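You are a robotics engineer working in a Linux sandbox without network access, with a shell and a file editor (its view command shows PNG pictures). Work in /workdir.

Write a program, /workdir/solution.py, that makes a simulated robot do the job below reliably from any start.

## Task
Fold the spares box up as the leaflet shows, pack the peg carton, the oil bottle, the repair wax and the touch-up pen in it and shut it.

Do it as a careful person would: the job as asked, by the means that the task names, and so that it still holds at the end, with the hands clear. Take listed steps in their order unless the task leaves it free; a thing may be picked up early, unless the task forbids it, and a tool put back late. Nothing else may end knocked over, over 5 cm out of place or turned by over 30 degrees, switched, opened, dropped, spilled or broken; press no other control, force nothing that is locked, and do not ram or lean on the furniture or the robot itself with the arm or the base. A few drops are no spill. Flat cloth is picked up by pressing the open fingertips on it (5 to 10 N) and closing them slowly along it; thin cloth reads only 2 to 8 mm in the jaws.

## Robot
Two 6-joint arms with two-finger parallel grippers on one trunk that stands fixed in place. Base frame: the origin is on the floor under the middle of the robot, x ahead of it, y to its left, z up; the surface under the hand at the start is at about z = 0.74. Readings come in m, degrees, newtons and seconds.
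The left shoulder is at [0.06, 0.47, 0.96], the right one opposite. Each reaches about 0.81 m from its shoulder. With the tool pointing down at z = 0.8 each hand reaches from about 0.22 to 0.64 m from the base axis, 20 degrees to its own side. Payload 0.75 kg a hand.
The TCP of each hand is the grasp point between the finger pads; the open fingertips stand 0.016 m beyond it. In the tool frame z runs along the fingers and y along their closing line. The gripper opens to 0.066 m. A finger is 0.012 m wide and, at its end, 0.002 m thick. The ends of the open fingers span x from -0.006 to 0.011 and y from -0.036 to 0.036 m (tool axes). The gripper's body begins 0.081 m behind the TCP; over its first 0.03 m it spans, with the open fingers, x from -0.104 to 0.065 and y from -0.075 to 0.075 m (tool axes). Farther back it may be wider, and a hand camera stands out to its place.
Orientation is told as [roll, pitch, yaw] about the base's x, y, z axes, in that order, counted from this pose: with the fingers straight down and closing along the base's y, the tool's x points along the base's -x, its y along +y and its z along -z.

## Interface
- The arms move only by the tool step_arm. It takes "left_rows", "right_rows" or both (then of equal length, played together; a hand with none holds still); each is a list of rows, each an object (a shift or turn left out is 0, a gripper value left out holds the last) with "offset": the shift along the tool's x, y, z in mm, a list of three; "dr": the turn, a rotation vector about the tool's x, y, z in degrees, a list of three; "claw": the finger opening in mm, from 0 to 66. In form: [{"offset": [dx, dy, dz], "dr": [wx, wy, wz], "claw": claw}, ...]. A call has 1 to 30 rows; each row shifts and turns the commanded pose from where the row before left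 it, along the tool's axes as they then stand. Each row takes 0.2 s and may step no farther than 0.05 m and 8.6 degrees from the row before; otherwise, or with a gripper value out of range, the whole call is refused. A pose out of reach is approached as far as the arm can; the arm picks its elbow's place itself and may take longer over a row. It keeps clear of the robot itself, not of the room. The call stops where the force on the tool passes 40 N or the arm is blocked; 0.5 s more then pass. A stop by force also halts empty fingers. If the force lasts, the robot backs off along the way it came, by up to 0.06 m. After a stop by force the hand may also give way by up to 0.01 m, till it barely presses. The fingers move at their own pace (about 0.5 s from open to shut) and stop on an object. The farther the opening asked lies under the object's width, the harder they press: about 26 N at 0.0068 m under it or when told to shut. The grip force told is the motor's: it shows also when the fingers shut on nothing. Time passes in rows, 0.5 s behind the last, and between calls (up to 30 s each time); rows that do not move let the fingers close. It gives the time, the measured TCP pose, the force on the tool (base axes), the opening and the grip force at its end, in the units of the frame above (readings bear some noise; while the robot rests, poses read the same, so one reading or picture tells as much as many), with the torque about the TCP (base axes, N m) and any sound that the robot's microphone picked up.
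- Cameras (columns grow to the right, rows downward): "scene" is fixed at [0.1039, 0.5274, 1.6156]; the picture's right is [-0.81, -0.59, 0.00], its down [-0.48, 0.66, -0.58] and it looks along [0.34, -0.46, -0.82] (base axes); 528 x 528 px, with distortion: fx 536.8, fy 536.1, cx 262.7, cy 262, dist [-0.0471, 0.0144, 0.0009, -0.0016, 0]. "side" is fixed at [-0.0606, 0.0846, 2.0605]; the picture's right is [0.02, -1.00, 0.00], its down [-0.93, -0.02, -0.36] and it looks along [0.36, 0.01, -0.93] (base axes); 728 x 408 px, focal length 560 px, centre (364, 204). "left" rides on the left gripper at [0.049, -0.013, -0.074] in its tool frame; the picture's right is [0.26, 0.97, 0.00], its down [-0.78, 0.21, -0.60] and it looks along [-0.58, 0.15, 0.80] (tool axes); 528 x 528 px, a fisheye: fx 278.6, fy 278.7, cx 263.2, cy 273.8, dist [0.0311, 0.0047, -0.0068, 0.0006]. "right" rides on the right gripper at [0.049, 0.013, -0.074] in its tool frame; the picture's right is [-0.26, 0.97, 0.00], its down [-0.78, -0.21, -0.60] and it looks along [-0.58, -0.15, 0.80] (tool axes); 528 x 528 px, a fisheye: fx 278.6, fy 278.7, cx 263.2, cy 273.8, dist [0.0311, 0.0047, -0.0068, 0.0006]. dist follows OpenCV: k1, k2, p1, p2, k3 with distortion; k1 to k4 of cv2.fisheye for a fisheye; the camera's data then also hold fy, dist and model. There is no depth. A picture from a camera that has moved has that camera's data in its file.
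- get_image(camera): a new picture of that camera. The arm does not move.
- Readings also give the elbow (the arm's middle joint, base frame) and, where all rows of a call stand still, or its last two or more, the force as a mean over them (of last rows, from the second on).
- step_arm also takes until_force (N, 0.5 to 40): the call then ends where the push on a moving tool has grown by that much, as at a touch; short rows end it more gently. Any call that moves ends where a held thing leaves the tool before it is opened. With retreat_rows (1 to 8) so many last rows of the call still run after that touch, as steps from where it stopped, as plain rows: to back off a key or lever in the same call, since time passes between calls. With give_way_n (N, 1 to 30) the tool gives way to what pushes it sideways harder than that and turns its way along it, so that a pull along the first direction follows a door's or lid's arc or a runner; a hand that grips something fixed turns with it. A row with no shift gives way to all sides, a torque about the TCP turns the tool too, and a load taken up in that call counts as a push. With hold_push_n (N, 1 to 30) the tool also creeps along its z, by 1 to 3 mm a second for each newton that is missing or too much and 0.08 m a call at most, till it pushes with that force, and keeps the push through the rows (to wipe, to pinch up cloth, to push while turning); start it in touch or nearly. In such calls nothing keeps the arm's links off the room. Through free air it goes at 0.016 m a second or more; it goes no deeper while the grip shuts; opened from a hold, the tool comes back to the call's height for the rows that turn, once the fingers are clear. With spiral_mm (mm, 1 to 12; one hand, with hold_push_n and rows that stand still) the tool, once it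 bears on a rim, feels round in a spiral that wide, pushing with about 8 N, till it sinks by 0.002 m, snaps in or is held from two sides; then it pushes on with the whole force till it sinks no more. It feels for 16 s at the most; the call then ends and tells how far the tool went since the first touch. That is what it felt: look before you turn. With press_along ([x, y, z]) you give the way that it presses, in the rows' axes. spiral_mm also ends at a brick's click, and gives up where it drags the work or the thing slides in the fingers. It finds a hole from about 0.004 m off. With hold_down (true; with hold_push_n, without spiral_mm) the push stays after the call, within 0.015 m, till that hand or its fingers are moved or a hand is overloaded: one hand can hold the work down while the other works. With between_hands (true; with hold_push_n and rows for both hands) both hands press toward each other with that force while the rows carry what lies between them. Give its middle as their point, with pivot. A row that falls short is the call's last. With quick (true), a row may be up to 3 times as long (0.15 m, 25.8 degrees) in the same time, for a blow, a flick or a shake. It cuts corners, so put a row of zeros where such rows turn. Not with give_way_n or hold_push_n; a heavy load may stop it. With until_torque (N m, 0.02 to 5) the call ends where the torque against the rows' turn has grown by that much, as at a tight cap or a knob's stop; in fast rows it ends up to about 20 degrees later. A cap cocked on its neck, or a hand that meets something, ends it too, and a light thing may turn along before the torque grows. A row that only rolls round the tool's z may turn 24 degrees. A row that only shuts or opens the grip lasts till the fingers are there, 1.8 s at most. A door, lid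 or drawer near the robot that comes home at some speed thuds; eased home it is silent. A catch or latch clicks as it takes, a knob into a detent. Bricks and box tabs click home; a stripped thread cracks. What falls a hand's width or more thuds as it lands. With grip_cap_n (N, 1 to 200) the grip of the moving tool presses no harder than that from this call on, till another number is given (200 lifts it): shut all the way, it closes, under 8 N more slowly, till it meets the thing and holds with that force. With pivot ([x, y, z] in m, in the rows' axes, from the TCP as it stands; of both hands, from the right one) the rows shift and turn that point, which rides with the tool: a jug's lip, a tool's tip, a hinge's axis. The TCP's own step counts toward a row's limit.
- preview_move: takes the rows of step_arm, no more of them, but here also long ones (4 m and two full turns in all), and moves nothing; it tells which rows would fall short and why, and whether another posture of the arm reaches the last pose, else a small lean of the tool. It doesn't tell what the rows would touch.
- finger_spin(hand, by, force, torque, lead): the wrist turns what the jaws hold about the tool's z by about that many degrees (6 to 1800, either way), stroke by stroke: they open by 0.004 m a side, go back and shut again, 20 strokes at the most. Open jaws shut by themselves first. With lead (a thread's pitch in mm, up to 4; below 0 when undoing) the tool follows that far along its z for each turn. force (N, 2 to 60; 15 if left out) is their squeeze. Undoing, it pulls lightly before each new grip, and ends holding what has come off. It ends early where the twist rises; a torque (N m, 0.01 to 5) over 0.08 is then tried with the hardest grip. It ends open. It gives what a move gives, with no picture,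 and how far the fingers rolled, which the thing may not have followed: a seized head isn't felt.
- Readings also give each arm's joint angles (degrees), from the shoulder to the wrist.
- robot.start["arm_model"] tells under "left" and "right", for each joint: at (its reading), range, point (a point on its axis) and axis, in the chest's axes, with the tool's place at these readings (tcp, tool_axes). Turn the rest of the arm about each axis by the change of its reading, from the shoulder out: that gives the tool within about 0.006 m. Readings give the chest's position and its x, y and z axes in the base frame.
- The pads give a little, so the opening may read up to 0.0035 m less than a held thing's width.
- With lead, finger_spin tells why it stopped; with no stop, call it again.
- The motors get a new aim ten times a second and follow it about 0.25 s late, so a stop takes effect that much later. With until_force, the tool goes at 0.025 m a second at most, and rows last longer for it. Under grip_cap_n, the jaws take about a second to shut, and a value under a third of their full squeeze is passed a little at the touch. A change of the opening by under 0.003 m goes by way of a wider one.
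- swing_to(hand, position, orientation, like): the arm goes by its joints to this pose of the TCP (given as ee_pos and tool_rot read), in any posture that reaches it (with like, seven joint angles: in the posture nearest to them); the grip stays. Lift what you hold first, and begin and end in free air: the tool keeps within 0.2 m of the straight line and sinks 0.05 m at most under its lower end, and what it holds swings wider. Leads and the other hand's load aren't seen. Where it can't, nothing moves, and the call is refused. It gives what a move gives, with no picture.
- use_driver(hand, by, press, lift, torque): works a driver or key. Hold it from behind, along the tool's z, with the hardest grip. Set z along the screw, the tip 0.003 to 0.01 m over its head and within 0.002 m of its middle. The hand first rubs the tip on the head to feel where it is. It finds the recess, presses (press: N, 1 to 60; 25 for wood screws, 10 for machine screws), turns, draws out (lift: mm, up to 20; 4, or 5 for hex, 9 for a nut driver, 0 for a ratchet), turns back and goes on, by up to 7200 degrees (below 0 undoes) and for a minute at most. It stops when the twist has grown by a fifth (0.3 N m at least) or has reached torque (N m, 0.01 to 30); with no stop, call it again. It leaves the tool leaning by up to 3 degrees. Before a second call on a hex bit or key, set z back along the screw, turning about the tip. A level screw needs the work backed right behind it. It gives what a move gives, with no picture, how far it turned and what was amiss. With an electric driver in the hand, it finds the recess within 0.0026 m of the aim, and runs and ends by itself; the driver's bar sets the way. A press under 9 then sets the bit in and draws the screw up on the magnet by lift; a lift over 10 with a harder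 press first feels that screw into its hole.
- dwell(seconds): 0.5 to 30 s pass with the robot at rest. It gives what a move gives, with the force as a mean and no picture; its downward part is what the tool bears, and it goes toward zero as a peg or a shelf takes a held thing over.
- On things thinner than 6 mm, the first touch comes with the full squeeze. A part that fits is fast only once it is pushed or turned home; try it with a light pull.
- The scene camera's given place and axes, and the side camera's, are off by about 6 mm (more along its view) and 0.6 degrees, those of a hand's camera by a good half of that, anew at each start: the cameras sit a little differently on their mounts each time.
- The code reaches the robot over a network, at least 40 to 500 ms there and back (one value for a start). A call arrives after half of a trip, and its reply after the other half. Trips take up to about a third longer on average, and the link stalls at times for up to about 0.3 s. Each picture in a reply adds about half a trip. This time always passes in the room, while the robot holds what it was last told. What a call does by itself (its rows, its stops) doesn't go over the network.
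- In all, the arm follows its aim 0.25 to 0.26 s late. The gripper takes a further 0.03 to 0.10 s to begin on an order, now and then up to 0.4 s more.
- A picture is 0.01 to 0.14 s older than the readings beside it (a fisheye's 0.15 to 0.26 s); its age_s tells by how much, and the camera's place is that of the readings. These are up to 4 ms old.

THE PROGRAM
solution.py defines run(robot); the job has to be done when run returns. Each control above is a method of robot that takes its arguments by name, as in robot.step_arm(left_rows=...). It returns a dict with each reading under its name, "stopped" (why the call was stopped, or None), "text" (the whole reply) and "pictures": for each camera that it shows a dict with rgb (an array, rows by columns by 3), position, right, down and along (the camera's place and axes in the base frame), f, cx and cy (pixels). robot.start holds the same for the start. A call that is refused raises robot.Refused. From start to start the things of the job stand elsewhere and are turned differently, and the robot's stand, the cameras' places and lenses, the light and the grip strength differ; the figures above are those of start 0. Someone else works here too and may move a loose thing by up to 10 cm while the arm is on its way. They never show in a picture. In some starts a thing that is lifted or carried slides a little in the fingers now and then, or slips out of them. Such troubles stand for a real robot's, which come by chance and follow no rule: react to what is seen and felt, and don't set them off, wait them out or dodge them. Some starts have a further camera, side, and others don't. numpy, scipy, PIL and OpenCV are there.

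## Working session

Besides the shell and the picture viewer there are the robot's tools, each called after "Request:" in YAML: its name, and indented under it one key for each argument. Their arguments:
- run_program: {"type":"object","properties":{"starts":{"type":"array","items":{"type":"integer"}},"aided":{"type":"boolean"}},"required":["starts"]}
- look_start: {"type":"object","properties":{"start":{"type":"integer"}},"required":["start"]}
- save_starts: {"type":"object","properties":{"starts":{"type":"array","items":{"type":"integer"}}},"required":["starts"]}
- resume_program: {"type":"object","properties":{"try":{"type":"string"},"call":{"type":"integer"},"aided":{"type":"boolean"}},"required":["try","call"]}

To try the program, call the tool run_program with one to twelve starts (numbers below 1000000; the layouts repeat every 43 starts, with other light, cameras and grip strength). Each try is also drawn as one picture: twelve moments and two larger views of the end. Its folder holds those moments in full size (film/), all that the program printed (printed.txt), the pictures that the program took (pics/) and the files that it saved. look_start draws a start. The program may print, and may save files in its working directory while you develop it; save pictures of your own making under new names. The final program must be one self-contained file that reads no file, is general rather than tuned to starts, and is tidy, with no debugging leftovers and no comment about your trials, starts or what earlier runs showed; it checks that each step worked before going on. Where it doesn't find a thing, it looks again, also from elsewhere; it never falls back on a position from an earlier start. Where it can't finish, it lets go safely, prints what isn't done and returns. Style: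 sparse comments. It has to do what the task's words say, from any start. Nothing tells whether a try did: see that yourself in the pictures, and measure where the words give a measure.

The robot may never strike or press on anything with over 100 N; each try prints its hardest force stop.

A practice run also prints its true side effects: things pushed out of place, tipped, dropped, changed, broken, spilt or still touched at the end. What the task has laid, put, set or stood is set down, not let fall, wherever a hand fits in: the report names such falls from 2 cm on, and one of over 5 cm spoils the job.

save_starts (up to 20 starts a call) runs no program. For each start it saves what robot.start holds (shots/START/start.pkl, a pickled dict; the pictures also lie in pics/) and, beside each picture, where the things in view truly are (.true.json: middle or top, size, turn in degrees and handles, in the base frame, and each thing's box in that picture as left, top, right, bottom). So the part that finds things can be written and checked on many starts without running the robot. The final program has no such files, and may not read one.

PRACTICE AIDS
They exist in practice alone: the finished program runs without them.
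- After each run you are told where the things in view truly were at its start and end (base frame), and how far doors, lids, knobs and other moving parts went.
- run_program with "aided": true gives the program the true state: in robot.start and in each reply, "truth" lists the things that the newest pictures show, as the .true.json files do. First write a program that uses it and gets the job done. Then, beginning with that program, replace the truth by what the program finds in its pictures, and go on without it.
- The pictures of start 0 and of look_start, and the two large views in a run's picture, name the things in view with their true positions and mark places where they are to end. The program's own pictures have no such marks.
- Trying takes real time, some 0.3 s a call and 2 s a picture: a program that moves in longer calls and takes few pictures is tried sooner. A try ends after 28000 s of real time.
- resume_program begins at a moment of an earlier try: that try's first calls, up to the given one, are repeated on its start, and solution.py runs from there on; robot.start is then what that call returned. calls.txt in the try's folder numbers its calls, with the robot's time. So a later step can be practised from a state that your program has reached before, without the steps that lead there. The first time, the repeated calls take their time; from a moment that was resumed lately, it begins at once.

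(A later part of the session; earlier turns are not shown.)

```bash
cd /workdir && cat src/j_job.py src/f_eyes.py
```

```text
class Job(Packer):
    def survey(self):
        """Find the blank and the spares, and map the table."""
        for _ in range(3):
            self.eyes, pictures = Eyes(self.rig), []
            for arm in (self.right, self.left):
                pictures += [*self.tour(arm), *map(self.eyes.picture, self.eyes.fixed)]
            if self.eyes.calibrate(pictures):
                break
        else:
            raise Failed('the blank is nowhere to be seen')
        for arm in self.rig.arms:
            arm.error = self.eyes.errors[arm.name][6:]
            arm.joints = arm.joints + arm.error
        at_hand = norm(CELLS - [0.41, self.box.y + 0.26, TABLE]) < 0.3
        views = [picture for picture in pictures if picture.arm is not self.right]
        self.spares = {name: spare for name in SIZES if (spare := find_spare(views, name, at_hand))}
        self.table = Table(pictures, [self.box, *self.spares.values()])
        self.eyes.brink = self.table.near + 0.005, self.table.right + 0.01
        self.mind()

    def places(self, *places, margin=0.085, twist=27):
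        """These places for the box, then others ever farther from the first."""
        moves = corners(np.linspace(-30, 30, 5), np.linspace(-40, 40, 5), range(-twist, twist + 1, 9))
        around = [places[0] + move * (MM, MM, 1) for move in sorted(moves, key=lambda move: norm(move * (1, 1, 1.5)))]
        return [(max(x, self.table.near + margin), y, yaw) for x, y, yaw in (*places, *around[1:])]

    def taken(self, place):
        """Whether the box would touch something there."""
        loose = [spare.points() for spare in self.spares.values() if not spare.floor]
        others = cKDTree(np.vstack([self.table.clutter.data, *loose]))
        return others.query(Box(*place, self.box.folds).points())[0].min() < 0.008

    def go(self, place, tries=1):
        self.ensure(lambda: self.stands(*place), (), self.bring, place, tries=tries)

    def stands(self, x, y, yaw):
        return abs(self.box.x - x) < 0.007 and abs(self.box.y - y) < 0.01 and abs(self.box.yaw - yaw) < 4

    def bring(self, place):
        walls = sorted((s for s in SIDE if self.box.folds[f'{SIDE[s]} side'] > 55),
                       key=lambda s: self.box.folds[f'{SIDE[s]} side'])
        if not walls:
            return self.square_up(place)
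        try:
            self.shift(walls[0], place)
        except NoRoom:
            self.shift(walls[-1], place)

    def attempt(self, action, *args):
        """Do something and look at what came of it. Returns what went wrong, if anything."""
        box, aboard = self.box, [spare for spare in self.spares.values() if spare.floor]
        trouble = self.task = None
        try:
            action(*args)
        except Failed as failure:
            print(f'{action.__name__}: {failure}')
            trouble = failure
        self.mind()
        self.inspect()
        for spare in aboard:
            if self.spares[spare.name] is spare:
                x, y, _ = self.box.at(*box.local(spare.at(0, 0, 0)))
                self.note(Spare(x, y, spare.yaw + self.box.yaw - box.yaw, spare.name))
        self.mind()
        return trouble

    def roomy(self, places):
        """The free places where the hands have good room for their task in their order, then the rest by room."""
        task, tight = self.task, []
        for place in places:
            room = self.room_at(place, *task) if task else 1
            if room > 0.002 and not self.taken(place):
                yield place
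            elif room > -0.006:
                tight.append((self.taken(place), -room, place))
        yield from (place for _, _, place in sorted(tight, key=lambda option: option[:2]))

    def ensure(self, done, places, action, *args, tries=3):
        """Repeat an action till it shows, and move the box to another place if the hands lack room."""
        places = itertools.islice((place for place in self.roomy(places) if not self.stands(*place)), 6)
        while tries and not done():
            if isinstance(self.attempt(action, *args), NoRoom) and (place := next(places, None)):
                self.go(place, 2)
            else:
                tries -= 1
        return done()

    def fold(self, name, least, places, action, *args, enough=None):
        self.ensure(lambda: self.box.folds[name] > least, places, action, *args)
        if self.box.folds[name] <= (least if enough is None else enough):
            raise Failed(f'the {name} stands at only {self.box.folds[name]:.0f} degrees')

    def lay_out(self):
        """Lay the blank square between the hands, with the spares out of its way."""
        def zone(y):
            fingers = corners(np.linspace(0.365, 0.395, 5), [y + 0.205], [TABLE + 0.02])
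            return cKDTree(np.vstack([fingers, *[Box(x - dx, y, 0, self.box.folds).points() for dx in (0, 0.025)]]))

        def in_zone(y):
            return [name for name, spare in self.spares.items() if zone(y).query(spare.points())[0].min() < 0.008]
        x = self.flat_place[0]
        for name in in_zone(-0.14):
            self.ensure(lambda: name not in in_zone(-0.14), (), self.set_aside, name, zone(-0.135), tries=2)
        self.go(self.flat_place, 6)

    @property
    def flat_place(self):
        return max(0.398, self.table.near + 0.15), -0.14, 0

    def raise_sides(self):
        x, y, _ = self.flat_place
        places = self.places((x, y, 0), (x - 0.008, y + 0.015, 0), (x + 0.008, y + 0.015, 0), margin=0.142, twist=9)
        for s in (-1, 1):
            self.fold(f'{SIDE[s]} side', 8, places, self.ease_side, s, enough=5)
        for s in (1, -1):
            self.fold(f'{SIDE[s]} side', 72, places, self.fold_side, s, enough=60)

    def fold_ears(self):
        for s, end in ((-1, -1), (-1, 1), (1, -1), (1, 1)):
            places = self.places(*[(0.4 - s * dx, y, 0) for dx, y in ((0.015, -0.135), (0.025, -0.12), (0.035, -0.11))])
            self.fold(ear(s, end), 50, places, self.fold_ear, s, end)
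            self.fold(ear(s, end), 68 if end > 0 else 50, places, self.pinch_ear, s, end, enough=50)

    def fold_front(self):
        places = self.places((0.37, -0.135, -6), (0.375, -0.148, -13), (0.36, -0.155, -14), (0.37, -0.115, -5),
                             (0.385, -0.14, -18))
        self.fold('front', 6, self.places((0.385, -0.135, 0), (0.37, -0.15, 0)), self.ease_front, enough=4)
        self.go(places[0])
        self.fold('front', 22, places, self.raise_front)
        if not self.ensure(lambda: self.box.folds['rim'] + self.box.folds['inner'] > 35, places, self.crease_rim):
            raise Failed('the top of the front wall does not keep its fold')
        for _ in range(3):
            for s in SIDE:
                self.fold(f'{SIDE[s]} side', 78, (), self.shift, s, places[0], enough=70)
            self.ensure(self.locked, places, self.roll_front, tries=1)
            if self.box.folds['front'] > 80:
                self.attempt(self.press_front)
            if self.locked():
                return
        raise Failed('the tabs did not click home')

    def fold_back(self):
        self.go(self.places((0.37, -0.1, -3))[0])
        for s in (1, -1):
            places = self.places((0.385 - s * 0.015, -0.1, 0), (0.385, -0.085, 0))
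            self.fold(ear(s, -1), 87, places, self.pinch_ear, s, -1, enough=80)
        self.fold('back', 25, self.places((0.37, -0.105, -3), (0.38, -0.12, 0)), self.raise_back)

    def fold_lid(self):
        for s in (1, -1):
            name = f'{SIDE[s]} wing'
            places = self.places((0.37, -0.1, -3), (0.36, -0.09, -8)) if s > 0 else self.last_places
            if s < 0:
                self.go(places[0])
            self.fold(name, 55, places, self.bend, name)
            self.fold(name, 88, places, self.wring, name, enough=82)
        self.fold('flap', 62, self.last_places, self.bend, 'flap', enough=50)

    @property
    def last_places(self):
        return self.places((0.39, -0.08, 18), (0.38, -0.065, 22), (0.4, -0.07, 12), margin=0.1)

    def pack_spares(self):
        places = self.places((0.355, -0.03, 20), (0.36, -0.055, 18), (0.37, -0.065, 10), *self.last_places[:3],
                             margin=0.1)
        self.search(*SIZES)
        for name in [*SLOTS, *SLOTS]:
            self.ensure(lambda: self.packed(name), places, self.pack, name, tries=2)
        for name in SLOTS:
            if not self.spares[name].floor:
                raise Failed(f'the {name} is not in the box')

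    def is_shut(self):
        return self.box.folds['back'] > 82 and self.box.folds['back'] + self.box.folds['lid'] > 177

    def shut_lid(self):
        if not self.ensure(self.is_shut, self.last_places, self.shut, tries=4):
            raise Failed('the lid does not stay shut')

    def steps(self):
        return [self.survey, self.lay_out, self.raise_sides, self.fold_ears, self.fold_front, self.fold_back,
                self.fold_lid, self.pack_spares, self.shut_lid]

    def withdraw(self):
        """Open the hands and take them clear of the work."""
        for arm in self.rig.arms:
            try:
                self.leave(arm)
                self.begin(arm, self.views(arm, (160, 200, 240), (215, 170, 125)))
            except Failed as failure:
                print(f'The {arm.name} hand is not clear: {failure}')


def run(robot):
    job = Job(robot)
    steps = job.steps()
    try:
        while steps:
            steps[0]()
            del steps[0]
        print('The box is folded, packed and shut.')
    except (Failed, robot.Refused) as failure:
        print(f'Stopped: {failure}. Not done:', ', '.join(step.__name__.replace('_', ' ') for step in steps))
    job.withdraw()


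MOUNT_SPREAD = np.array([0.003] * 3 + [0.007] * 3)
JOINT_SPREAD = np.radians([2, 1, 1, 4, 2, 3])
SLIP_SPREAD = np.array([0.0007] * 3 + [0.002] * 3)
PLACE = {'x': 30, 'y': 30, 'yaw': 10}


def nudged(box, changes):
    """The box with its place (mm, degrees) and folds changed by so much."""
    folds = {name: box.folds[name] + changes.get(name, 0) for name in NAMES}
    return box.moved(*(changes.get(key, 0) for key in PLACE)).folded(folds)


def locate(pictures, layers, thing, shift, twist):
    """The place within so many mm and degrees where each part of the thing covers the best pixels of its layer."""
    points, parts = thing.marks()
    while shift > 2:
        moves = corners(*(np.linspace(-span, span, 9) for span in (shift, shift, twist)))
        options = [thing.moved(*move) for move in moves]
        places = np.array([points @ option.axes.T + option.at(0, 0, 0) for option in options], np.float32)
        scores = -1e-4 * norm(moves / [shift, shift, twist])
        for picture, own in zip(pictures, layers):
            blur = max(shift / 8 * MM * picture.focal[0] / norm(picture.position - thing.at(0, 0, 0)), 0.5)
            blurred = [cv2.GaussianBlur(np.float32(layer), (0, 0), blur) for layer in own]
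            scores += cover(picture, blurred, places, parts)
        thing, shift, twist = options[scores.argmax()], shift / 2, twist / 2.2
    return thing


def cover(picture, layers, points, parts):
    shares = [picture.shows(layer, points[..., parts == part, :]).mean(-1) for part, layer in enumerate(layers)]
    return np.average(shares, 0, np.sqrt(np.bincount(parts)))


def card_layers(pictures):
    return [[0.3 * picture.card - picture.green - 0.3 * picture.white] for picture in pictures]


def likeliest_fold(pictures, box, name, doubt):
    def score(angle):
        option, kin = box.folded({name: angle}), family(name)
        card, points = Card(option), option.points(*set(NAMES) - set(kin))[::3]
        total = -((angle - box.folds[name]) / doubt) ** 2
        for picture in pictures:
            edges = Outline(picture, card, 1.5, kin)
            total += np.sum((edges.best()[1] - 0.4) * ~edges.covered) - 0.3 * picture.shows(picture.green, points).sum()
        return total
    step = 1 if name in ('back', 'lid', 'front') else 2.5
    least = max(box.folds[name] - 3.5 * doubt, -15 if 'ear' in name else 0)
    return box.folded({name: max(np.arange(least, box.folds[name] + 2 * doubt, step), key=score)})


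CELL = 0.004
CELLS = np.dstack(np.meshgrid(np.arange(0.12, 0.8, CELL), np.arange(-0.68, 0.58, CELL), TABLE, indexing='ij'))


def key_colour(picture, name):
    return picture.colours[next(iter(LOOKS[name]))[0]]


def spare_layers(picture, spare):
    """For each part of the spare, how well each pixel suits it. Print and stripes count as what surrounds them."""
    size = 2 * int(0.005 * picture.focal[0] / norm(picture.position - spare.at(0, 0, 20))) + 3
    masks = [np.any([picture.colours[colour] for colour in colours], 0) for colours in LOOKS[spare.name]]
    return [np.where(cv2.morphologyEx(np.uint8(mask), cv2.MORPH_CLOSE, np.ones((size, size))),
                     0.8 + 0.2 * key_colour(picture, spare.name), -1.0 * picture.green) for mask in masks]


def match_spare(pictures, guess, shift=16, twist=25):
    """How well the pictures from above show the spare near the guess (above 0 if they do), and where."""
    pictures = [picture for picture in pictures if picture.overlooks(guess.at(0, 0, 0))]
    layers = [spare_layers(picture, guess) for picture in pictures]
    spare = locate(pictures, layers, guess, shift, twist)
    points, parts = spare.points(), spare.marks()[1]
    covers = np.array([cover(picture, own, points, parts) for picture, own in zip(pictures, layers)])
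    keyed = np.array([picture.shows(key_colour(picture, spare.name), points).mean() for picture in pictures])
    return np.maximum(covers - 0.5 + 8 * np.minimum(keyed - 0.06, 0), 0).sum(), spare


def find_spare(pictures, name, allowed, guess=None):
    """The spare at its likeliest place among the allowed cells, or None."""
    votes = sum(p.shows(key_colour(p, name), CELLS + 0.014 * UP) * p.overlooks(CELLS) for p in pictures)
    votes, found = ndimage.gaussian_filter(votes, 3.5) * allowed, [(0.08, None)]
    if guess:
        worth, spare = match_spare(pictures, guess)
        found.append((worth + min(worth, 0.1), spare))
    while len(found) < 20 and votes.max() > 0.08 and max(worth for worth, _ in found) < 0.18 + 0.02 * len(pictures):
        spot = CELLS[np.unravel_index(votes.argmax(), votes.shape)]
        votes *= norm(CELLS - spot) > 0.06
        found += [match_spare(pictures, Spare(*spot[:2], yaw, name), 30, 40) for yaw in range(0, 360, 90)]
    return max(found, key=lambda option: option[0])[1]


class Table:
    """The table's edges and what else stands on it."""

    def __init__(self, pictures, things):
        votes = sum(p.shows(p.green, CELLS) * (1 if p.arm else 0.5) for p in pictures)
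        self.near = np.percentile([CELLS[column.argmax(), 0, 0] for column in (votes > 2.5).T if column.any()], 20)
        self.right = np.percentile([CELLS[0, row.argmax(), 1] for row in votes > 2.5 if row.any()], 20)
        on_top = (CELLS[..., 0] > self.near + 0.015) & (CELLS[..., 1] > self.right + 0.015)
        loose = cKDTree(np.vstack([thing.points()[:, :2] for thing in things])).query(CELLS[..., :2])[0] < 0.005
        taken = ndimage.binary_opening(on_top & (votes < 0.9) & ~loose, np.ones((5, 5)))
        white = sum(p.shows(p.white, CELLS) for p in pictures) > 2
        labels, count = ndimage.label(taken)
        depth, heights = ndimage.distance_transform_edt(taken) * CELL, np.zeros(taken.shape)
        for part in (labels == label for label in range(1, count + 1)):
            if white[part].mean() > 0.5 and CELLS[part][:, 0].mean() > self.near + 0.35:
                heights[part] = np.minimum(2 * depth[part], 0.27)  # a leaflet, leaning back
            else:
                heights[part] = 0.09 if part.sum() * CELL ** 2 > 0.016 else 0.04
        inner = ndimage.minimum_filter(heights, 3)
        shell = [CELLS[(heights > z) & (inner < z + 0.006)] + z * UP for z in np.arange(0, 0.27, 0.005)]
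        self.clutter = cKDTree(np.vstack(shell))
        self.free = ~taken & (CELLS[..., 0] > self.near) & (CELLS[..., 1] > self.right)


class Eyes:
    """Keeps track of the box, and of the errors in what the cameras and the joints tell."""

    def __init__(self, rig):
        self.rig = rig
        self.arms = {arm.name: arm for arm in rig.arms}
        self.fixed = [name for name in rig.robot.start['pictures'] if name not in self.arms]
        self.errors = {name: np.zeros(12) for name in [*self.arms, *self.fixed]}
        self.tones = {name: [] for name in self.errors}
        self.box = self.before = Box(0.4, -0.05, 0, dict.fromkeys(NAMES, 0.0))
        self.doubts = {}
        self.pictures = []
        self.brink = -np.inf

    def picture(self, name):
        reading = self.rig.robot.get_image(camera=name)
        picture = Picture(name, reading['pictures'][name], self.arms.get(name), self.tones[name])
        self.settle(picture)
        return picture

    def settle(self, picture):
        picture.position, picture.axes = picture.pose(self.errors[picture.name] + np.r_[picture.slip, np.zeros(6)])

    def fit(self, pictures, box, spreads, reaches, calibrate=False, panels=NAMES):
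        """Bring the card's edges onto those in the pictures. Spreads tell what may change, and how readily."""
        keys, cameras = list(spreads), sorted({picture.name for picture in pictures}) * calibrate
        mounts = [np.r_[MOUNT_SPREAD * (1 if name in self.arms else 2.5), JOINT_SPREAD] for name in cameras]
        spread = np.concatenate([list(spreads.values()), *[SLIP_SPREAD] * len(pictures), *mounts])
        state = np.concatenate([np.zeros(len(keys)), *[picture.slip for picture in pictures],
                                *[self.errors[name] for name in cameras]])
        slips = len(keys) + np.arange(6 * len(pictures)).reshape(-1, 6)
        errors = dict(zip(cameras, len(keys) + slips.size + np.arange(12 * len(cameras)).reshape(-1, 12)))
        fitted = box
        for reach in reaches:
            card, varied = Card(fitted), [Card(nudged(fitted, {key: 0.01})) for key in keys]
            information, pull = np.diag(spread ** -2.0), -state / spread ** 2
            for picture, own in zip(pictures, slips):
                edges = Outline(picture, card, reach, panels)
                miss, worth = edges.best()
                points = card.place(edges.panel, edges.local)
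                slope = np.stack([((picture.project(points + 1e-5 * axis) - edges.pixels) * edges.across).sum(1) / 1e-5
                                  for axis in np.eye(3)], 1)
                poses = [picture.pose(self.errors[picture.name] + step) for step in 1e-4 * np.eye(13, 12, -1)]
                motions = np.array([np.r_[position - poses[0][0], axes @ turn_between(poses[0][1], axes)]
                                    for position, axes in poses[1:]]) / 1e-4
                by_camera = -np.c_[slope, np.cross(points - picture.position, slope)] @ motions.T
                by_box = [((other.place(edges.panel, edges.local) - points) * slope).sum(1) / 0.01 for other in varied]
                columns = np.r_[:len(keys), own, errors.get(picture.name, own[:0])]
                jacobian = np.column_stack([*by_box, by_camera[:, :6], by_camera])[:, :len(columns)]
                noise = (0.5 + (0.3 + reach / 5) * edges.scale) * np.where(edges.outer, 1, 2.5)
                weight = (worth > 0.3) * worth / (1 + (miss / (edges.reach / 2.5)) ** 2) / (2 * noise) ** 2
                information[np.ix_(columns, columns)] += jacobian.T * weight @ jacobian
                pull[columns] += jacobian.T * weight @ miss
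            state = state + np.linalg.solve(information, pull)
            fitted = nudged(box, dict(zip(keys, state)))
            self.errors.update({name: state[columns] for name, columns in errors.items()})
            for picture, own in zip(pictures, slips):
                picture.slip = state[own]
                self.settle(picture)
        return fitted

    def agreement(self, pictures, box, reach):
        """The share of the box's outline that the pictures bear out, less for card that isn't there."""
        outlines = [Outline(picture, Card(box), reach) for picture in pictures]
        worth = np.concatenate([e.best()[1][e.outer & e.steep & ~e.covered & np.all(e.backdrop > self.brink, 1)]
                                for e in outlines])
        absent = max(picture.shows(picture.green, box.points()[::3]).mean() for picture in pictures)
        return worth.sum() / (len(worth) + 10) - 2 * max(absent - 0.012 * reach, 0)

    def find_blank(self, pictures):
        layers = card_layers(pictures)
        boxes = [self.fit(pictures, locate(pictures, layers, self.box.moved(*move), 110, 25), PLACE, (15, 8, 4))
                 for move in corners((-40, 40), (-90, 90), (-25, 25))]
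        box = max(boxes, key=lambda box: self.agreement(pictures, box, 5))
        if self.agreement(pictures, box, 5) < 0.35:
            return False
        self.box, self.pictures = box, pictures
        return True

    def calibrate(self, pictures):
        """Find the flat blank and learn the errors of cameras and joints from it. True if the pictures agree."""
        if not (self.find_blank([picture for picture in pictures if not picture.arm]) or self.find_blank(pictures[:2])):
            return False
        for picture in pictures:
            if picture in self.pictures:
                continue
            self.settle(picture)
            if picture.arm and sum(other.arm is picture.arm for other in self.pictures) < 2:
                self.fit([picture], self.box, {}, (30, 25, 20, 14, 9, 6, 4), True)
            self.pictures.append(picture)
            self.box = self.fit(self.pictures, self.box, PLACE, (10, 6, 3, 2), True)
        return self.agreement(pictures, self.box, 2) > 0.55

    def expect(self, folds, place=None):
        """Note what the hands are about to change."""
        self.before = self.box
        self.box = (Box(*place, self.box.folds) if place else self.box).folded(folds)
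        self.doubts.update(dict.fromkeys(folds, 30))

    def fix(self, folds):
        self.box = self.before = self.box.folded(folds)
        self.doubts = {name: doubt for name, doubt in self.doubts.items() if name not in folds}

    def look(self):
        self.pictures = [self.picture(name) for name in (*self.arms, 'scene')]
        self.box = self.before = self.track(self.pictures)
        self.doubts = dict.fromkeys(self.doubts, 7)

    def glance(self, arm):
        """Take up a small shift of the box, as the hand that is to work on it sees it."""
        picture = self.picture(arm.name)
        self.box = self.fit([picture], self.box, {'x': 4, 'y': 4, 'yaw': 1.5}, (8, 4, 2))
        if self.agreement([picture], self.box, 3) < 0.3:
            raise Failed('the box is not where it was')
        return picture

    def track(self, pictures):
        changed = [name for name, doubt in self.doubts.items() if doubt > 10]
        steady = [name for name in NAMES if not any(name in family(other) for other in changed)]
        half_done = self.box.folded({name: (self.box.folds[name] + self.before.folds[name]) / 2 for name in changed})
        best = (0.4, None)
        for shift, guess in itertools.product((0, 40, 130), (self.box, half_done, self.before)):
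            box = locate(pictures, card_layers(pictures), guess, shift, shift / 3)
            box = self.fit(pictures, box, PLACE, (14, 10, 6, 3), panels=steady)
            for name in sorted(self.doubts, key=NAMES.index):
                box = likeliest_fold(pictures, box, name, self.doubts[name])
            box = self.fit(pictures, box, {**PLACE, **dict.fromkeys(self.doubts, 4)}, (3, 2, 1))
            best = max(best, (self.agreement(pictures, box, 2) - 0.03 * bool(best[1]), box), key=lambda found: found[0])
            if best[0] > (0.58 if guess is self.before else 1 if 'lid' in changed else 0.68):
                break
        if best[1] is None:
            raise Failed('the box is not to be seen')
        return best[1]
```

```bash
cd /workdir && cat src/d_rig.py; cat dev/mk.py; cat dev/show.sh dev/tr.sh; ls dev
```

```text
PLATFORM_X, PLATFORM_Z = 0.18, 0.84
CRUISE = 0.88


def surface_points(vertices, spacing):
    points = []
    for triangle in vertices[ConvexHull(vertices).simplices]:
        n = int(norm(triangle - np.roll(triangle, 1, 0)).max() / spacing) + 1
        points.append(np.array([(i, j, n - i - j) for i in range(n + 1) for j in range(n + 1 - i)]) @ triangle / n)
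    points = np.vstack(points)
    return np.vstack([points[np.unique(np.round(points / spacing), axis=0, return_index=True)[1]], vertices])


FINGERS = np.vstack([surface_points(part, 0.003) for part in hand_parts(1, 0)[:2]])


class Rig:
    """Plans and plays the moves of both arms."""

    def __init__(self, robot):
        self.robot = robot
        self.left, self.right = Arm('left', robot.start), Arm('right', robot.start)
        self.arms = (self.left, self.right)
        self.skins = {(arm, claw): np.vstack([surface_points(part, 0.012) for part in hand_parts(arm.side, claw)])
                      for arm in self.arms for claw in (0, 33, 66)}
        self.obstacles = []
        self.heard = ''

    def other(self, arm):
        return self.right if arm is self.left else self.left

    def skin(self, arm, q, claw):
        tip, axes, _ = arm.forward(q)
        return self.skins[arm, 33 * round(claw / 33)] @ axes.T + tip

    def clearance(self, arm, steps, *others):
        """The least room that the hand has on its way, less what it should keep free."""
        room = 0.02
        for q, claw, push in steps[::-2]:
            points = self.skin(arm, q, claw)
            told = self.skin(arm, q - arm.error + arm.forward(q)[2] @ push / STIFFNESS, claw)
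            body = points[self.skins[arm, 33 * round(claw / 33)][:, 2] < -0.06]
            room = min(room, np.maximum(told[:, 0] - PLATFORM_X, told[:, 2] - PLATFORM_Z).min() - 0.006,
                       body[:, 2].min() - TABLE - 0.006, norm(told - arm.shoulder).min() - 0.13,
                       *[tree.query(points, distance_upper_bound=0.04)[0].min() - margin
                         for tree, margin in (*self.obstacles, *others)])
        return room

    def swept(self, arm, steps=None):
        """What the other hand has to keep clear of."""
        steps = steps or [(arm.joints, arm.claw, arm.push)]
        return cKDTree(np.vstack([self.skin(arm, q, claw) for q, claw, _ in steps[::-2]])), 0.014

    def options(self, arm, plans, *others):
        """For each plan and wrist posture that the arm can follow: its room, its index and its steps."""
        for index, ways in enumerate(plans):
            starts = [arm.inverse(ways[0].at, ways[0].axes, arm.joints * [1, 1, 1, 0, 0, 1] + [0, 0, 0, 0, pitch, 0])
                      for pitch in (9, -9)]
            for q in {q[4]: q for q in starts if q is not None}.values():
                steps = arm.path(ways, q)
                if steps is not None:
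                    elbow, wrist = np.degrees(np.abs([step[0][[2, 4]] for step in steps]).min(0))
                    room = min(self.clearance(arm, steps, *others), (wrist - 12) * MM, (elbow - 22) / 3 * MM)
                    if room > -0.006:
                        yield room, index, steps

    def ranked(self, arm, plans, *others):
        """The plans with good room in their order, then the rest by their room."""
        tight = []
        for option in self.options(arm, plans, *others):
            if option[0] > 0.005:
                yield option
            else:
                tight.append(option)
        yield from sorted(tight, key=lambda option: -option[0])

    def reaches(self, arm, steps):
        rows, last = [], arm.command
        for q, _, push in steps[::-(len(steps) // 30 + 1)][::-1]:
            row, last = arm.row(last, q, push)
            rows.append(row)
        return 'fall short' not in self.robot.preview_move(**{f'{arm.name}_rows': rows})['text']

    def route(self, arm, goal, claw, card):
        """Waypoints to the given joint angles, over the work and past the other hand: those before the wrist has to
        pass its stretched pose, and the rest."""
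        tip = arm.aim()[0]
        end, end_axes, _ = arm.forward(goal)
        best, others = (-0.006, [], []), (self.swept(self.other(arm)), (card, 0.012))
        for height, back in itertools.product(CRUISE + np.array([-0.04, 0, 0.05, 0.1, 0.14]), (0, 0.04, 0.09)):
            over = [np.array([p[0], p[1] + back * arm.side, max(p[2], height)]) for p in (tip, end)]
            up, down = arm.path([Way(over[0])]), arm.path([Way(over[1])], goal)
            if up is None or down is None:
                continue
            first, last = up[-1][0], down[-1][0]
            flip = [np.r_[(first + last)[:4] / 2, np.sign(q[4]) * 0.35, (first + last)[5] / 2]
                    for q in (first, last) if first[4] * last[4] < 0]
            across = [Way(by_joints=q, claw=claw, pace=40) for q in [*flip, last]]
            ways = [Way(over[0]), *across, Way(end, end_axes)]
            steps = arm.path(ways)
            if steps is None:
                continue
            low = min(self.skin(arm, q, opening)[:, 2].min() for q, opening, _ in arm.path(across, first))
            room = min(self.clearance(arm, steps[1:-1], *others), low - CRUISE + 0.055)
            best = max(best, (room, ways[:len(flip)], ways[len(flip):]), key=lambda option: option[0])
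            if room > 0:
                break
        return best[1:]

    def swing(self, arm, q):
        """Go by the joints to these angles. Where that is refused, the rows that follow have to do it."""
        told = q - arm.error - arm.sag
        tip, axes, _ = arm.forward(told)
        tcp, angles = tip - axes @ TIP, Rotation.from_matrix(axes @ DOWN).as_euler('xyz', degrees=True)
        try:
            reading = self.robot.swing_to(hand=arm.name, position=tcp.tolist(), orientation=angles.tolist(),
                                          like=np.insert(np.degrees(told) * arm.senses, 2, 0).tolist())
        except self.robot.Refused:
            return
        arm.joints, arm.command = q, (tcp, axes)
        self.take(reading)

    def begin(self, arm, plans, card, *others, tries=3):
        """Bring the hand to the start of the best plan, and return the rest of that plan."""
        arm.trim = np.zeros(6)
        try:
            for _, index, steps in itertools.islice(self.ranked(arm, plans, self.swept(self.other(arm)), *others), 8):
                before, ways = self.route(arm, *steps[0][:2], card)
                if before and self.reaches(arm, arm.path(before)):
                    self.move({arm: before})
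                    self.swing(arm, ways[0].by_joints)
                elif before or not ways:
                    continue
                if self.reaches(arm, arm.path(ways) + steps):
                    self.move({arm: ways})
                    arm.learn_sag()
                    return plans[index][1:]
        except FellShort:
            if not tries:
                raise
            return self.begin(arm, plans, card, *others, tries=tries - 1)
        raise NoRoom(f'the {arm.name} hand has no free way')

    def move(self, plan, **options):
        paths = {arm: arm.path(ways) for arm, ways in plan.items()}
        if any(steps is None for steps in paths.values()):
            raise Failed('a pose is out of reach')
        count = max(map(len, paths.values())) + 2
        for first in range(0, count, 30):
            rows = {f'{arm.name}_rows': arm.rows((steps + steps[-1:] * count)[first:min(first + 30, count)])
                    for arm, steps in paths.items()}
            self.take(self.robot.step_arm(**rows, **options))

    def dwell(self, seconds):
        self.take(self.robot.dwell(seconds=seconds))

    def take(self, reading):
        for arm in self.arms:
            arm.read(reading)
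        self.heard += ' '.join(str(value) for key, value in reading.items() if 'sound' in key or 'heard' in key)
        short = [f'{key}: {value}' for key, value in reading.items() if 'out of reach' in key]
        if reading['stopped'] or short:
            for arm in self.arms:
                arm.take_over()
            raise FellShort(short[0]) if short else Failed(reading['stopped'])

    def bear_down(self, arm):
        """Go deeper till the hand feels that it presses as it should."""
        for _ in range(5):
            missing = -arm.push[2] - arm.force[2]
            if abs(missing - 0.15 * arm.push[2]) < -0.5 * arm.push[2]:
                break
            arm.trim = arm.trim - arm.forward(arm.joints)[2][:, 2] * missing / STIFFNESS
            self.move({arm: [Way(push=arm.push)]})

    def correct(self, arm, along=np.eye(3), most=6.0):
        """Take up what the fingertips lag behind their aim, as far as so many newtons explain."""
        levers = arm.forward(arm.joints)[2]
        lag = along.T @ along @ (arm.aim()[0] - arm.pose()[0])
        force = along.T @ along @ np.linalg.solve(levers.T / STIFFNESS @ levers + 1e-4 * np.eye(3), lag)
        arm.trim = arm.trim + levers @ force / max(1, norm(force) / most) / STIFFNESS
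# python3 dev/mk.py [cheat=1] [last=N] [stop=TAG] [resume=RUN:CALL] [final=1]
import sys,glob,pickle,base64,zlib
o=dict(a.split('=') for a in sys.argv[1:])
s=''.join(open(f).read() for f in sorted(glob.glob('/workdir/src/[a-z]_*.py')))
if 'final' not in o:
    s+=open('/workdir/dev/main.py').read()+f"NOSIDE={int(o.get('noside',0))}; CHEAT={int(o.get('cheat',0))}; LAST={int(o.get('last',99))}; STOP={o.get('stop','')!r}; STATE=None\n"
    if 'resume' in o:
        S=[]
        for rc in o['resume'].split(','):
            r,c=rc.split(':'); S.append(pickle.load(open(f'/workdir/runs/{r}/log.pkl','rb'))['states'][int(c)])
            if 'step' in o: S[-1]['step']=int(o['step'])
        s+=f"STATE=pickle.loads(zlib.decompress(base64.b64decode({base64.b64encode(zlib.compress(pickle.dumps(S)))!r})))\n"
    if 'extra' in o: s+=open(o['extra']).read()
compile(s,'solution.py','exec'); open('/workdir/solution.py','w').write(s)
# sh dev/show.sh RUN START [from-pattern]
awk '/^    #/{sub(/^ +/," ");sub(/ p[0-9]+/,"");printf "%s",$0;next} /^  STOP/{next} /^  PREVIEW/{printf " PV";next} /^  PRINT/{printf " !%s",substr($0,9,52);next} /^==/{next} {printf "\n%s",$0}' /workdir/runs/$1_start$2/dev.txt | sed -n "/${3:-.}/,\$p" | cut -c1-210; echo
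# sh tr.sh RUN START FROM TO
awk -v a=$3 -v b=$4 '{ if (match($0,/^#[0-9]+/)) {n=substr($0,RSTART+1,RLENGTH-1)+0} ; if (n>=a && n<=b) print}' /workdir/runs/$1_start$2/trace.txt | cut -c1-200
all.sh
bench.py
bench2.py
dry.py
dryfrom.py
ed.py
endshots.py
feas.py
feas2.py
film.py
final_062.py
final_067.py
fit0.py
g.py
glances.py
hand.py
inbox.py
kin.py
lay.py
lib0.py
lib1.py
lint.py
loc.py
looks.py
main.py
main1.py
main2.py
main_b.py
mk.py
mont.py
moved.py
old_first_steps.py
old_h_steps.py
ov.py
resurvey.py
roommap.py
show.sh
sim.py
spares.py
synth.py
top.py
tr.sh
truth_eyes.py
u.py
why.py
```

```bash
cd /workdir && cat dev/main.py | head -120; python3 dev/mk.py last=7
```

```text
# ---------------- development wrapper ----------------
import pickle, base64, zlib, time as _time, traceback
TN={'front':'front wall','rim':'wall top','inner':'inner wall','back':'back wall','lid':'lid','flap':'lid flap'}
for a_,b_ in(('far','left'),('near','right')):
    TN.update({f'{a_} side':f'{b_} side',f'{a_} front ear':f'{b_} front ear',f'{a_} back ear':f'{b_} back ear',f'{a_} wing':f'{b_} lid wing'})
NT={'spares box '+v:k for k,v in TN.items()}
I_=lambda v:','.join(str(int(round(x))) for x in v)
SH=lambda k:''.join(w[0] for w in k.split()) if ' ' in k else k
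class D: tf={}; n=0; npic=0; things={}; folds={}; box=None; time=0; looks=[]; pics=[]; states={}; job=None; shown={}; off=np.zeros(3); step=0; tilt=0; trace=[]; fresh=set()
def say(*a):
    with open('dev.txt','a') as f: f.write(' '.join(map(str,a))+'\n')
_print=print
def print(*a): say('  PRINT',*a); _print(*a)
class Proxy:
    def __init__(s,r,start): s.r=r; s.start=start; s.Refused=r.Refused; s.note(start)
    def note(s,r):
        D.time=r.get('time',D.time)
        for t in r.get('truth',()):
            D.things[t['name']]=t
            if t['name']=='spares box': D.box=(*t['centre'][:2],t['yaw']%360-180); D.tilt=t['tilt']
            elif t['name'] in NT: D.folds[NT[t['name']]]=t['now']; D.fresh.add(NT[t['name']])
    def __getattr__(s,k):
        def f(**kw):
            try: r=getattr(s.r,k)(**kw)
            except s.Refused as e: say('  REFUSED',k,str(e)[:150]); raise
            t0=D.time; D.n+=1; s.note(r)
            if k=='swing_to': D.trace.append(f"swing {D.time-t0:.1f}s {I_(kw['like'])} -> {I_(r[kw['hand']+'_joint angles'])}")
            if k=='get_image': D.npic+=1; a=D.job.eyes.arms.get(kw['camera']); D.pics.append((kw['camera'],a and a.angles,D.n,{k:v for k,v in D.things.items() if k in SIZES}))
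            if k=='step_arm' and 'out of reach' in r['text']: say('  SHORT',D.n,[r[a+'_joint angles'] for a in('left','right') if a+' hand out' in r['text']])
            if k=='step_arm' and r['stopped']: say('  STOP',D.n,r['stopped'])
            if k=='preview_move' and 'fall short' in r['text']: say('  PREVIEW',r['text'][:150])
            return r
        return f
_take=Rig.take
def take(self,r):
    h=self.heard
    try: _take(self,r)
    finally:
        b=D.job.box
        if D.box: b=Place(*(np.array(D.box)+D.off))
        D.trace.append(f"#{D.n} t{D.time:.0f} "+'|'.join(f"{a.name[0].upper()}{I_(b.local(a.pose()[0]))} aim{I_(b.local(a.aim()[0]))} w{a.width:.1f} F{I_(a.force)}" for a in self.arms)+(f"|B{I_([b.x*1e3,b.y*1e3,b.yaw,D.tilt])} " if D.box else '')+self.heard[len(h):]+' '.join(f'{SH(k)}{v:.0f}' for k,v in D.folds.items() if abs(v-D.tf.get(k,0))>1.5)); D.tf.update({k:v for k,v in D.folds.items() if abs(v-D.tf.get(k,0))>1.5})
Rig.take=take
def flat(b): return (b.x,b.y,b.yaw,dict(b.folds))
_look=Eyes.look
def look(self):
    before,doubts=flat(self.box),dict(self.doubts); t=_time.process_time(); D.fresh=set(); err=''
    try: _look(self)
    except Failed as f:
        err=' LOOKFAIL'
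        if not CHEAT: raise
    finally:
        b=self.box; D.looks.append(dict(pic=D.npic,before=before,doubts=doubts,after=flat(b),truth=D.box and (*D.box,dict(D.folds)),fresh=set(D.fresh),errors=dict(self.errors),off=D.off,n=D.n,tilt=D.tilt,npics=len(self.pictures)))
        ch=[k for k in NAMES if abs(b.folds[k]-D.shown.get(k,(0,0))[0])>2.5 or abs(D.folds.get(k,0)-D.shown.get(k,(0,0))[1])>2.5 or doubts.get(k,0)>10]
        D.shown.update({k:(b.folds[k],D.folds.get(k,0)) for k in ch})
        d=np.array(flat(b)[:3])-(D.box or flat(b)[:3])-D.off
        say(f"    #{D.n} t{D.time:.0f} p{D.npic} B{I_([b.x*1e3,b.y*1e3,b.yaw])} d{d[0]*1e3:.1f},{d[1]*1e3:.1f},{d[2]:.1f} a{self.agreement(self.pictures,b,2):.2f}"+(f' tilt{D.tilt:.0f}' if D.tilt>1 else '')+err,*[f"{SH(k)}{b.folds[k]:.0f}/{D.folds.get(k,0):.0f}{'' if k in D.fresh else '?'}" for k in ch])
    if CHEAT and D.box:
        bad={k:v for k,v in D.folds.items() if k in D.fresh and k in doubts and abs(v-b.folds[k])>(5 if 'side' in k or k in('back','lid') else 9)}
        if bad or err or np.any(np.abs(d)>(.005,.005,2)):
            say('    CHEAT'); self.box=Box(*(np.array(D.box)+D.off if err or np.any(np.abs(d)>(.005,.005,2)) else flat(b)[:3]),{**b.folds,**bad}); self.doubts=dict.fromkeys(self.doubts,7)
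Eyes.look=look
ARMKEYS='error sag claw tcp tool angles width force command joints slack trim push'.split()
def save(j):
    D.states[D.n]=dict(start=D.start,step=D.step,errors=dict(j.eyes.errors),tones=j.eyes.tones,box=flat(j.box),doubts=dict(j.eyes.doubts),spares={k:(v.x,v.y,v.yaw,k,v.floor) for k,v in j.spares.items()},table=j.table.__dict__,arms=[{k:getattr(a,k) for k in ARMKEYS} for a in j.rig.arms],heard=j.rig.heard,n=D.n,off=D.off,folds=dict(D.folds),tbox=D.box,shown=dict(D.shown),things=dict(D.things))
def dump():
    pickle.dump(dict(looks=D.looks,pics=D.pics,states=D.states,start=D.start),open('log.pkl','wb')); open('trace.txt','w').write('\n'.join(D.trace)+'\n')
_attempt=Job.attempt
def attempt(self,action,*a):
    tag=action.__name__+''.join(' '+(str(x) if not isinstance(x,tuple) else I_(np.array(x)*(1e3,1e3,1))) for x in a if not isinstance(x,cKDTree))
    if STOP and tag.startswith(STOP): raise Failed('dev stop')
    say(tag); D.trace.append(tag)
    r=_attempt(self,action,*a); save(self)
    if D.box and action.__name__ in('pack','shut'):
        T=Place(*D.box); say('     ',*[f"{k[:3]}{I_(self.box.local(v.at(0,0,0))[:2])}/{I_([*T.local(np.array(D.things[k]['centre'])),(D.things[k]['yaw']-T.yaw)%180-90])}" for k,v in self.spares.items() if v.floor and k in D.things])
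    return r
Job.attempt=attempt
_steps=Job.steps
def steps(self):
    D.job=self; out=[]
    if STATE:
        S=STATE; self.eyes.errors=S['errors']; self.eyes.tones=S['tones']; self.eyes.box=self.eyes.before=Box(*S['box']); self.eyes.doubts=S['doubts']; self.spares={k:Spare(*v) for k,v in S['spares'].items()}
        self.table=Table.__new__(Table); self.table.__dict__=S['table']; self.rig.heard=S['heard']; self.eyes.brink=(self.table.near+.005,self.table.right+.01); self.mind()
        for a,v in zip(self.rig.arms,S['arms']): a.__dict__.update(v)
        D.n,D.off,D.folds,D.box,D.shown,D.things=S['n'],S['off'],S['folds'],S['tbox'],S['shown'],S['things']
    for i,st in enumerate(_steps(self)):
        def f(i=i,st=st):
            D.step=i; say('==',st.__name__,f'cpu{_time.process_time():.0f}'); st()
            if i==0:
                if D.box: D.off=np.array(flat(self.box)[:3])-D.box
                say('  box',I_(np.array(flat(self.box)[:3])*(1e3,1e3,1)),'off',np.round(D.off*(1e3,1e3,1),1),'table',I_([self.table.near*1e3,self.table.right*1e3]),'err',*[I_(np.degrees(a.error)) for a in self.rig.arms],*[k[:3]+I_((v.at(0,0,0)[:2]-D.things[k]['centre'][:2])*1e3 if k in D.things else []) for k,v in self.spares.items()],f'#{D.n}')
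                D.step=1; save(self)
        f.__name__=st.__name__
        if (STATE['step'] if STATE else 0)<=i<=LAST: out.append(f)
    return out
Job.steps=steps
_run=run
def run(robot):
    global STATE
    if STATE: STATE=min(STATE,key=lambda S:sum(norm(a['tcp']-robot.start[n+'_ee_pos']) for a,n in zip(S['arms'],('left','right'))))
    st=STATE['start'] if STATE else robot.start
    if NOSIDE: st={**st,'pictures':{k:v for k,v in st['pictures'].items() if k!='side'}}
    D.start={**{k:v for k,v in st.items() if k!='truth'},'pictures':dict.fromkeys(st['pictures'])}
    try: _run(Proxy(robot,st))
    except Exception: say(traceback.format_exc()[-1500:]); _print('CRASH')
    finally: dump(); say('END',f't{D.time:.0f} cpu{_time.process_time():.0f}',*[f'{SH(k)}{v:.0f}' for k,v in D.folds.items()])
```

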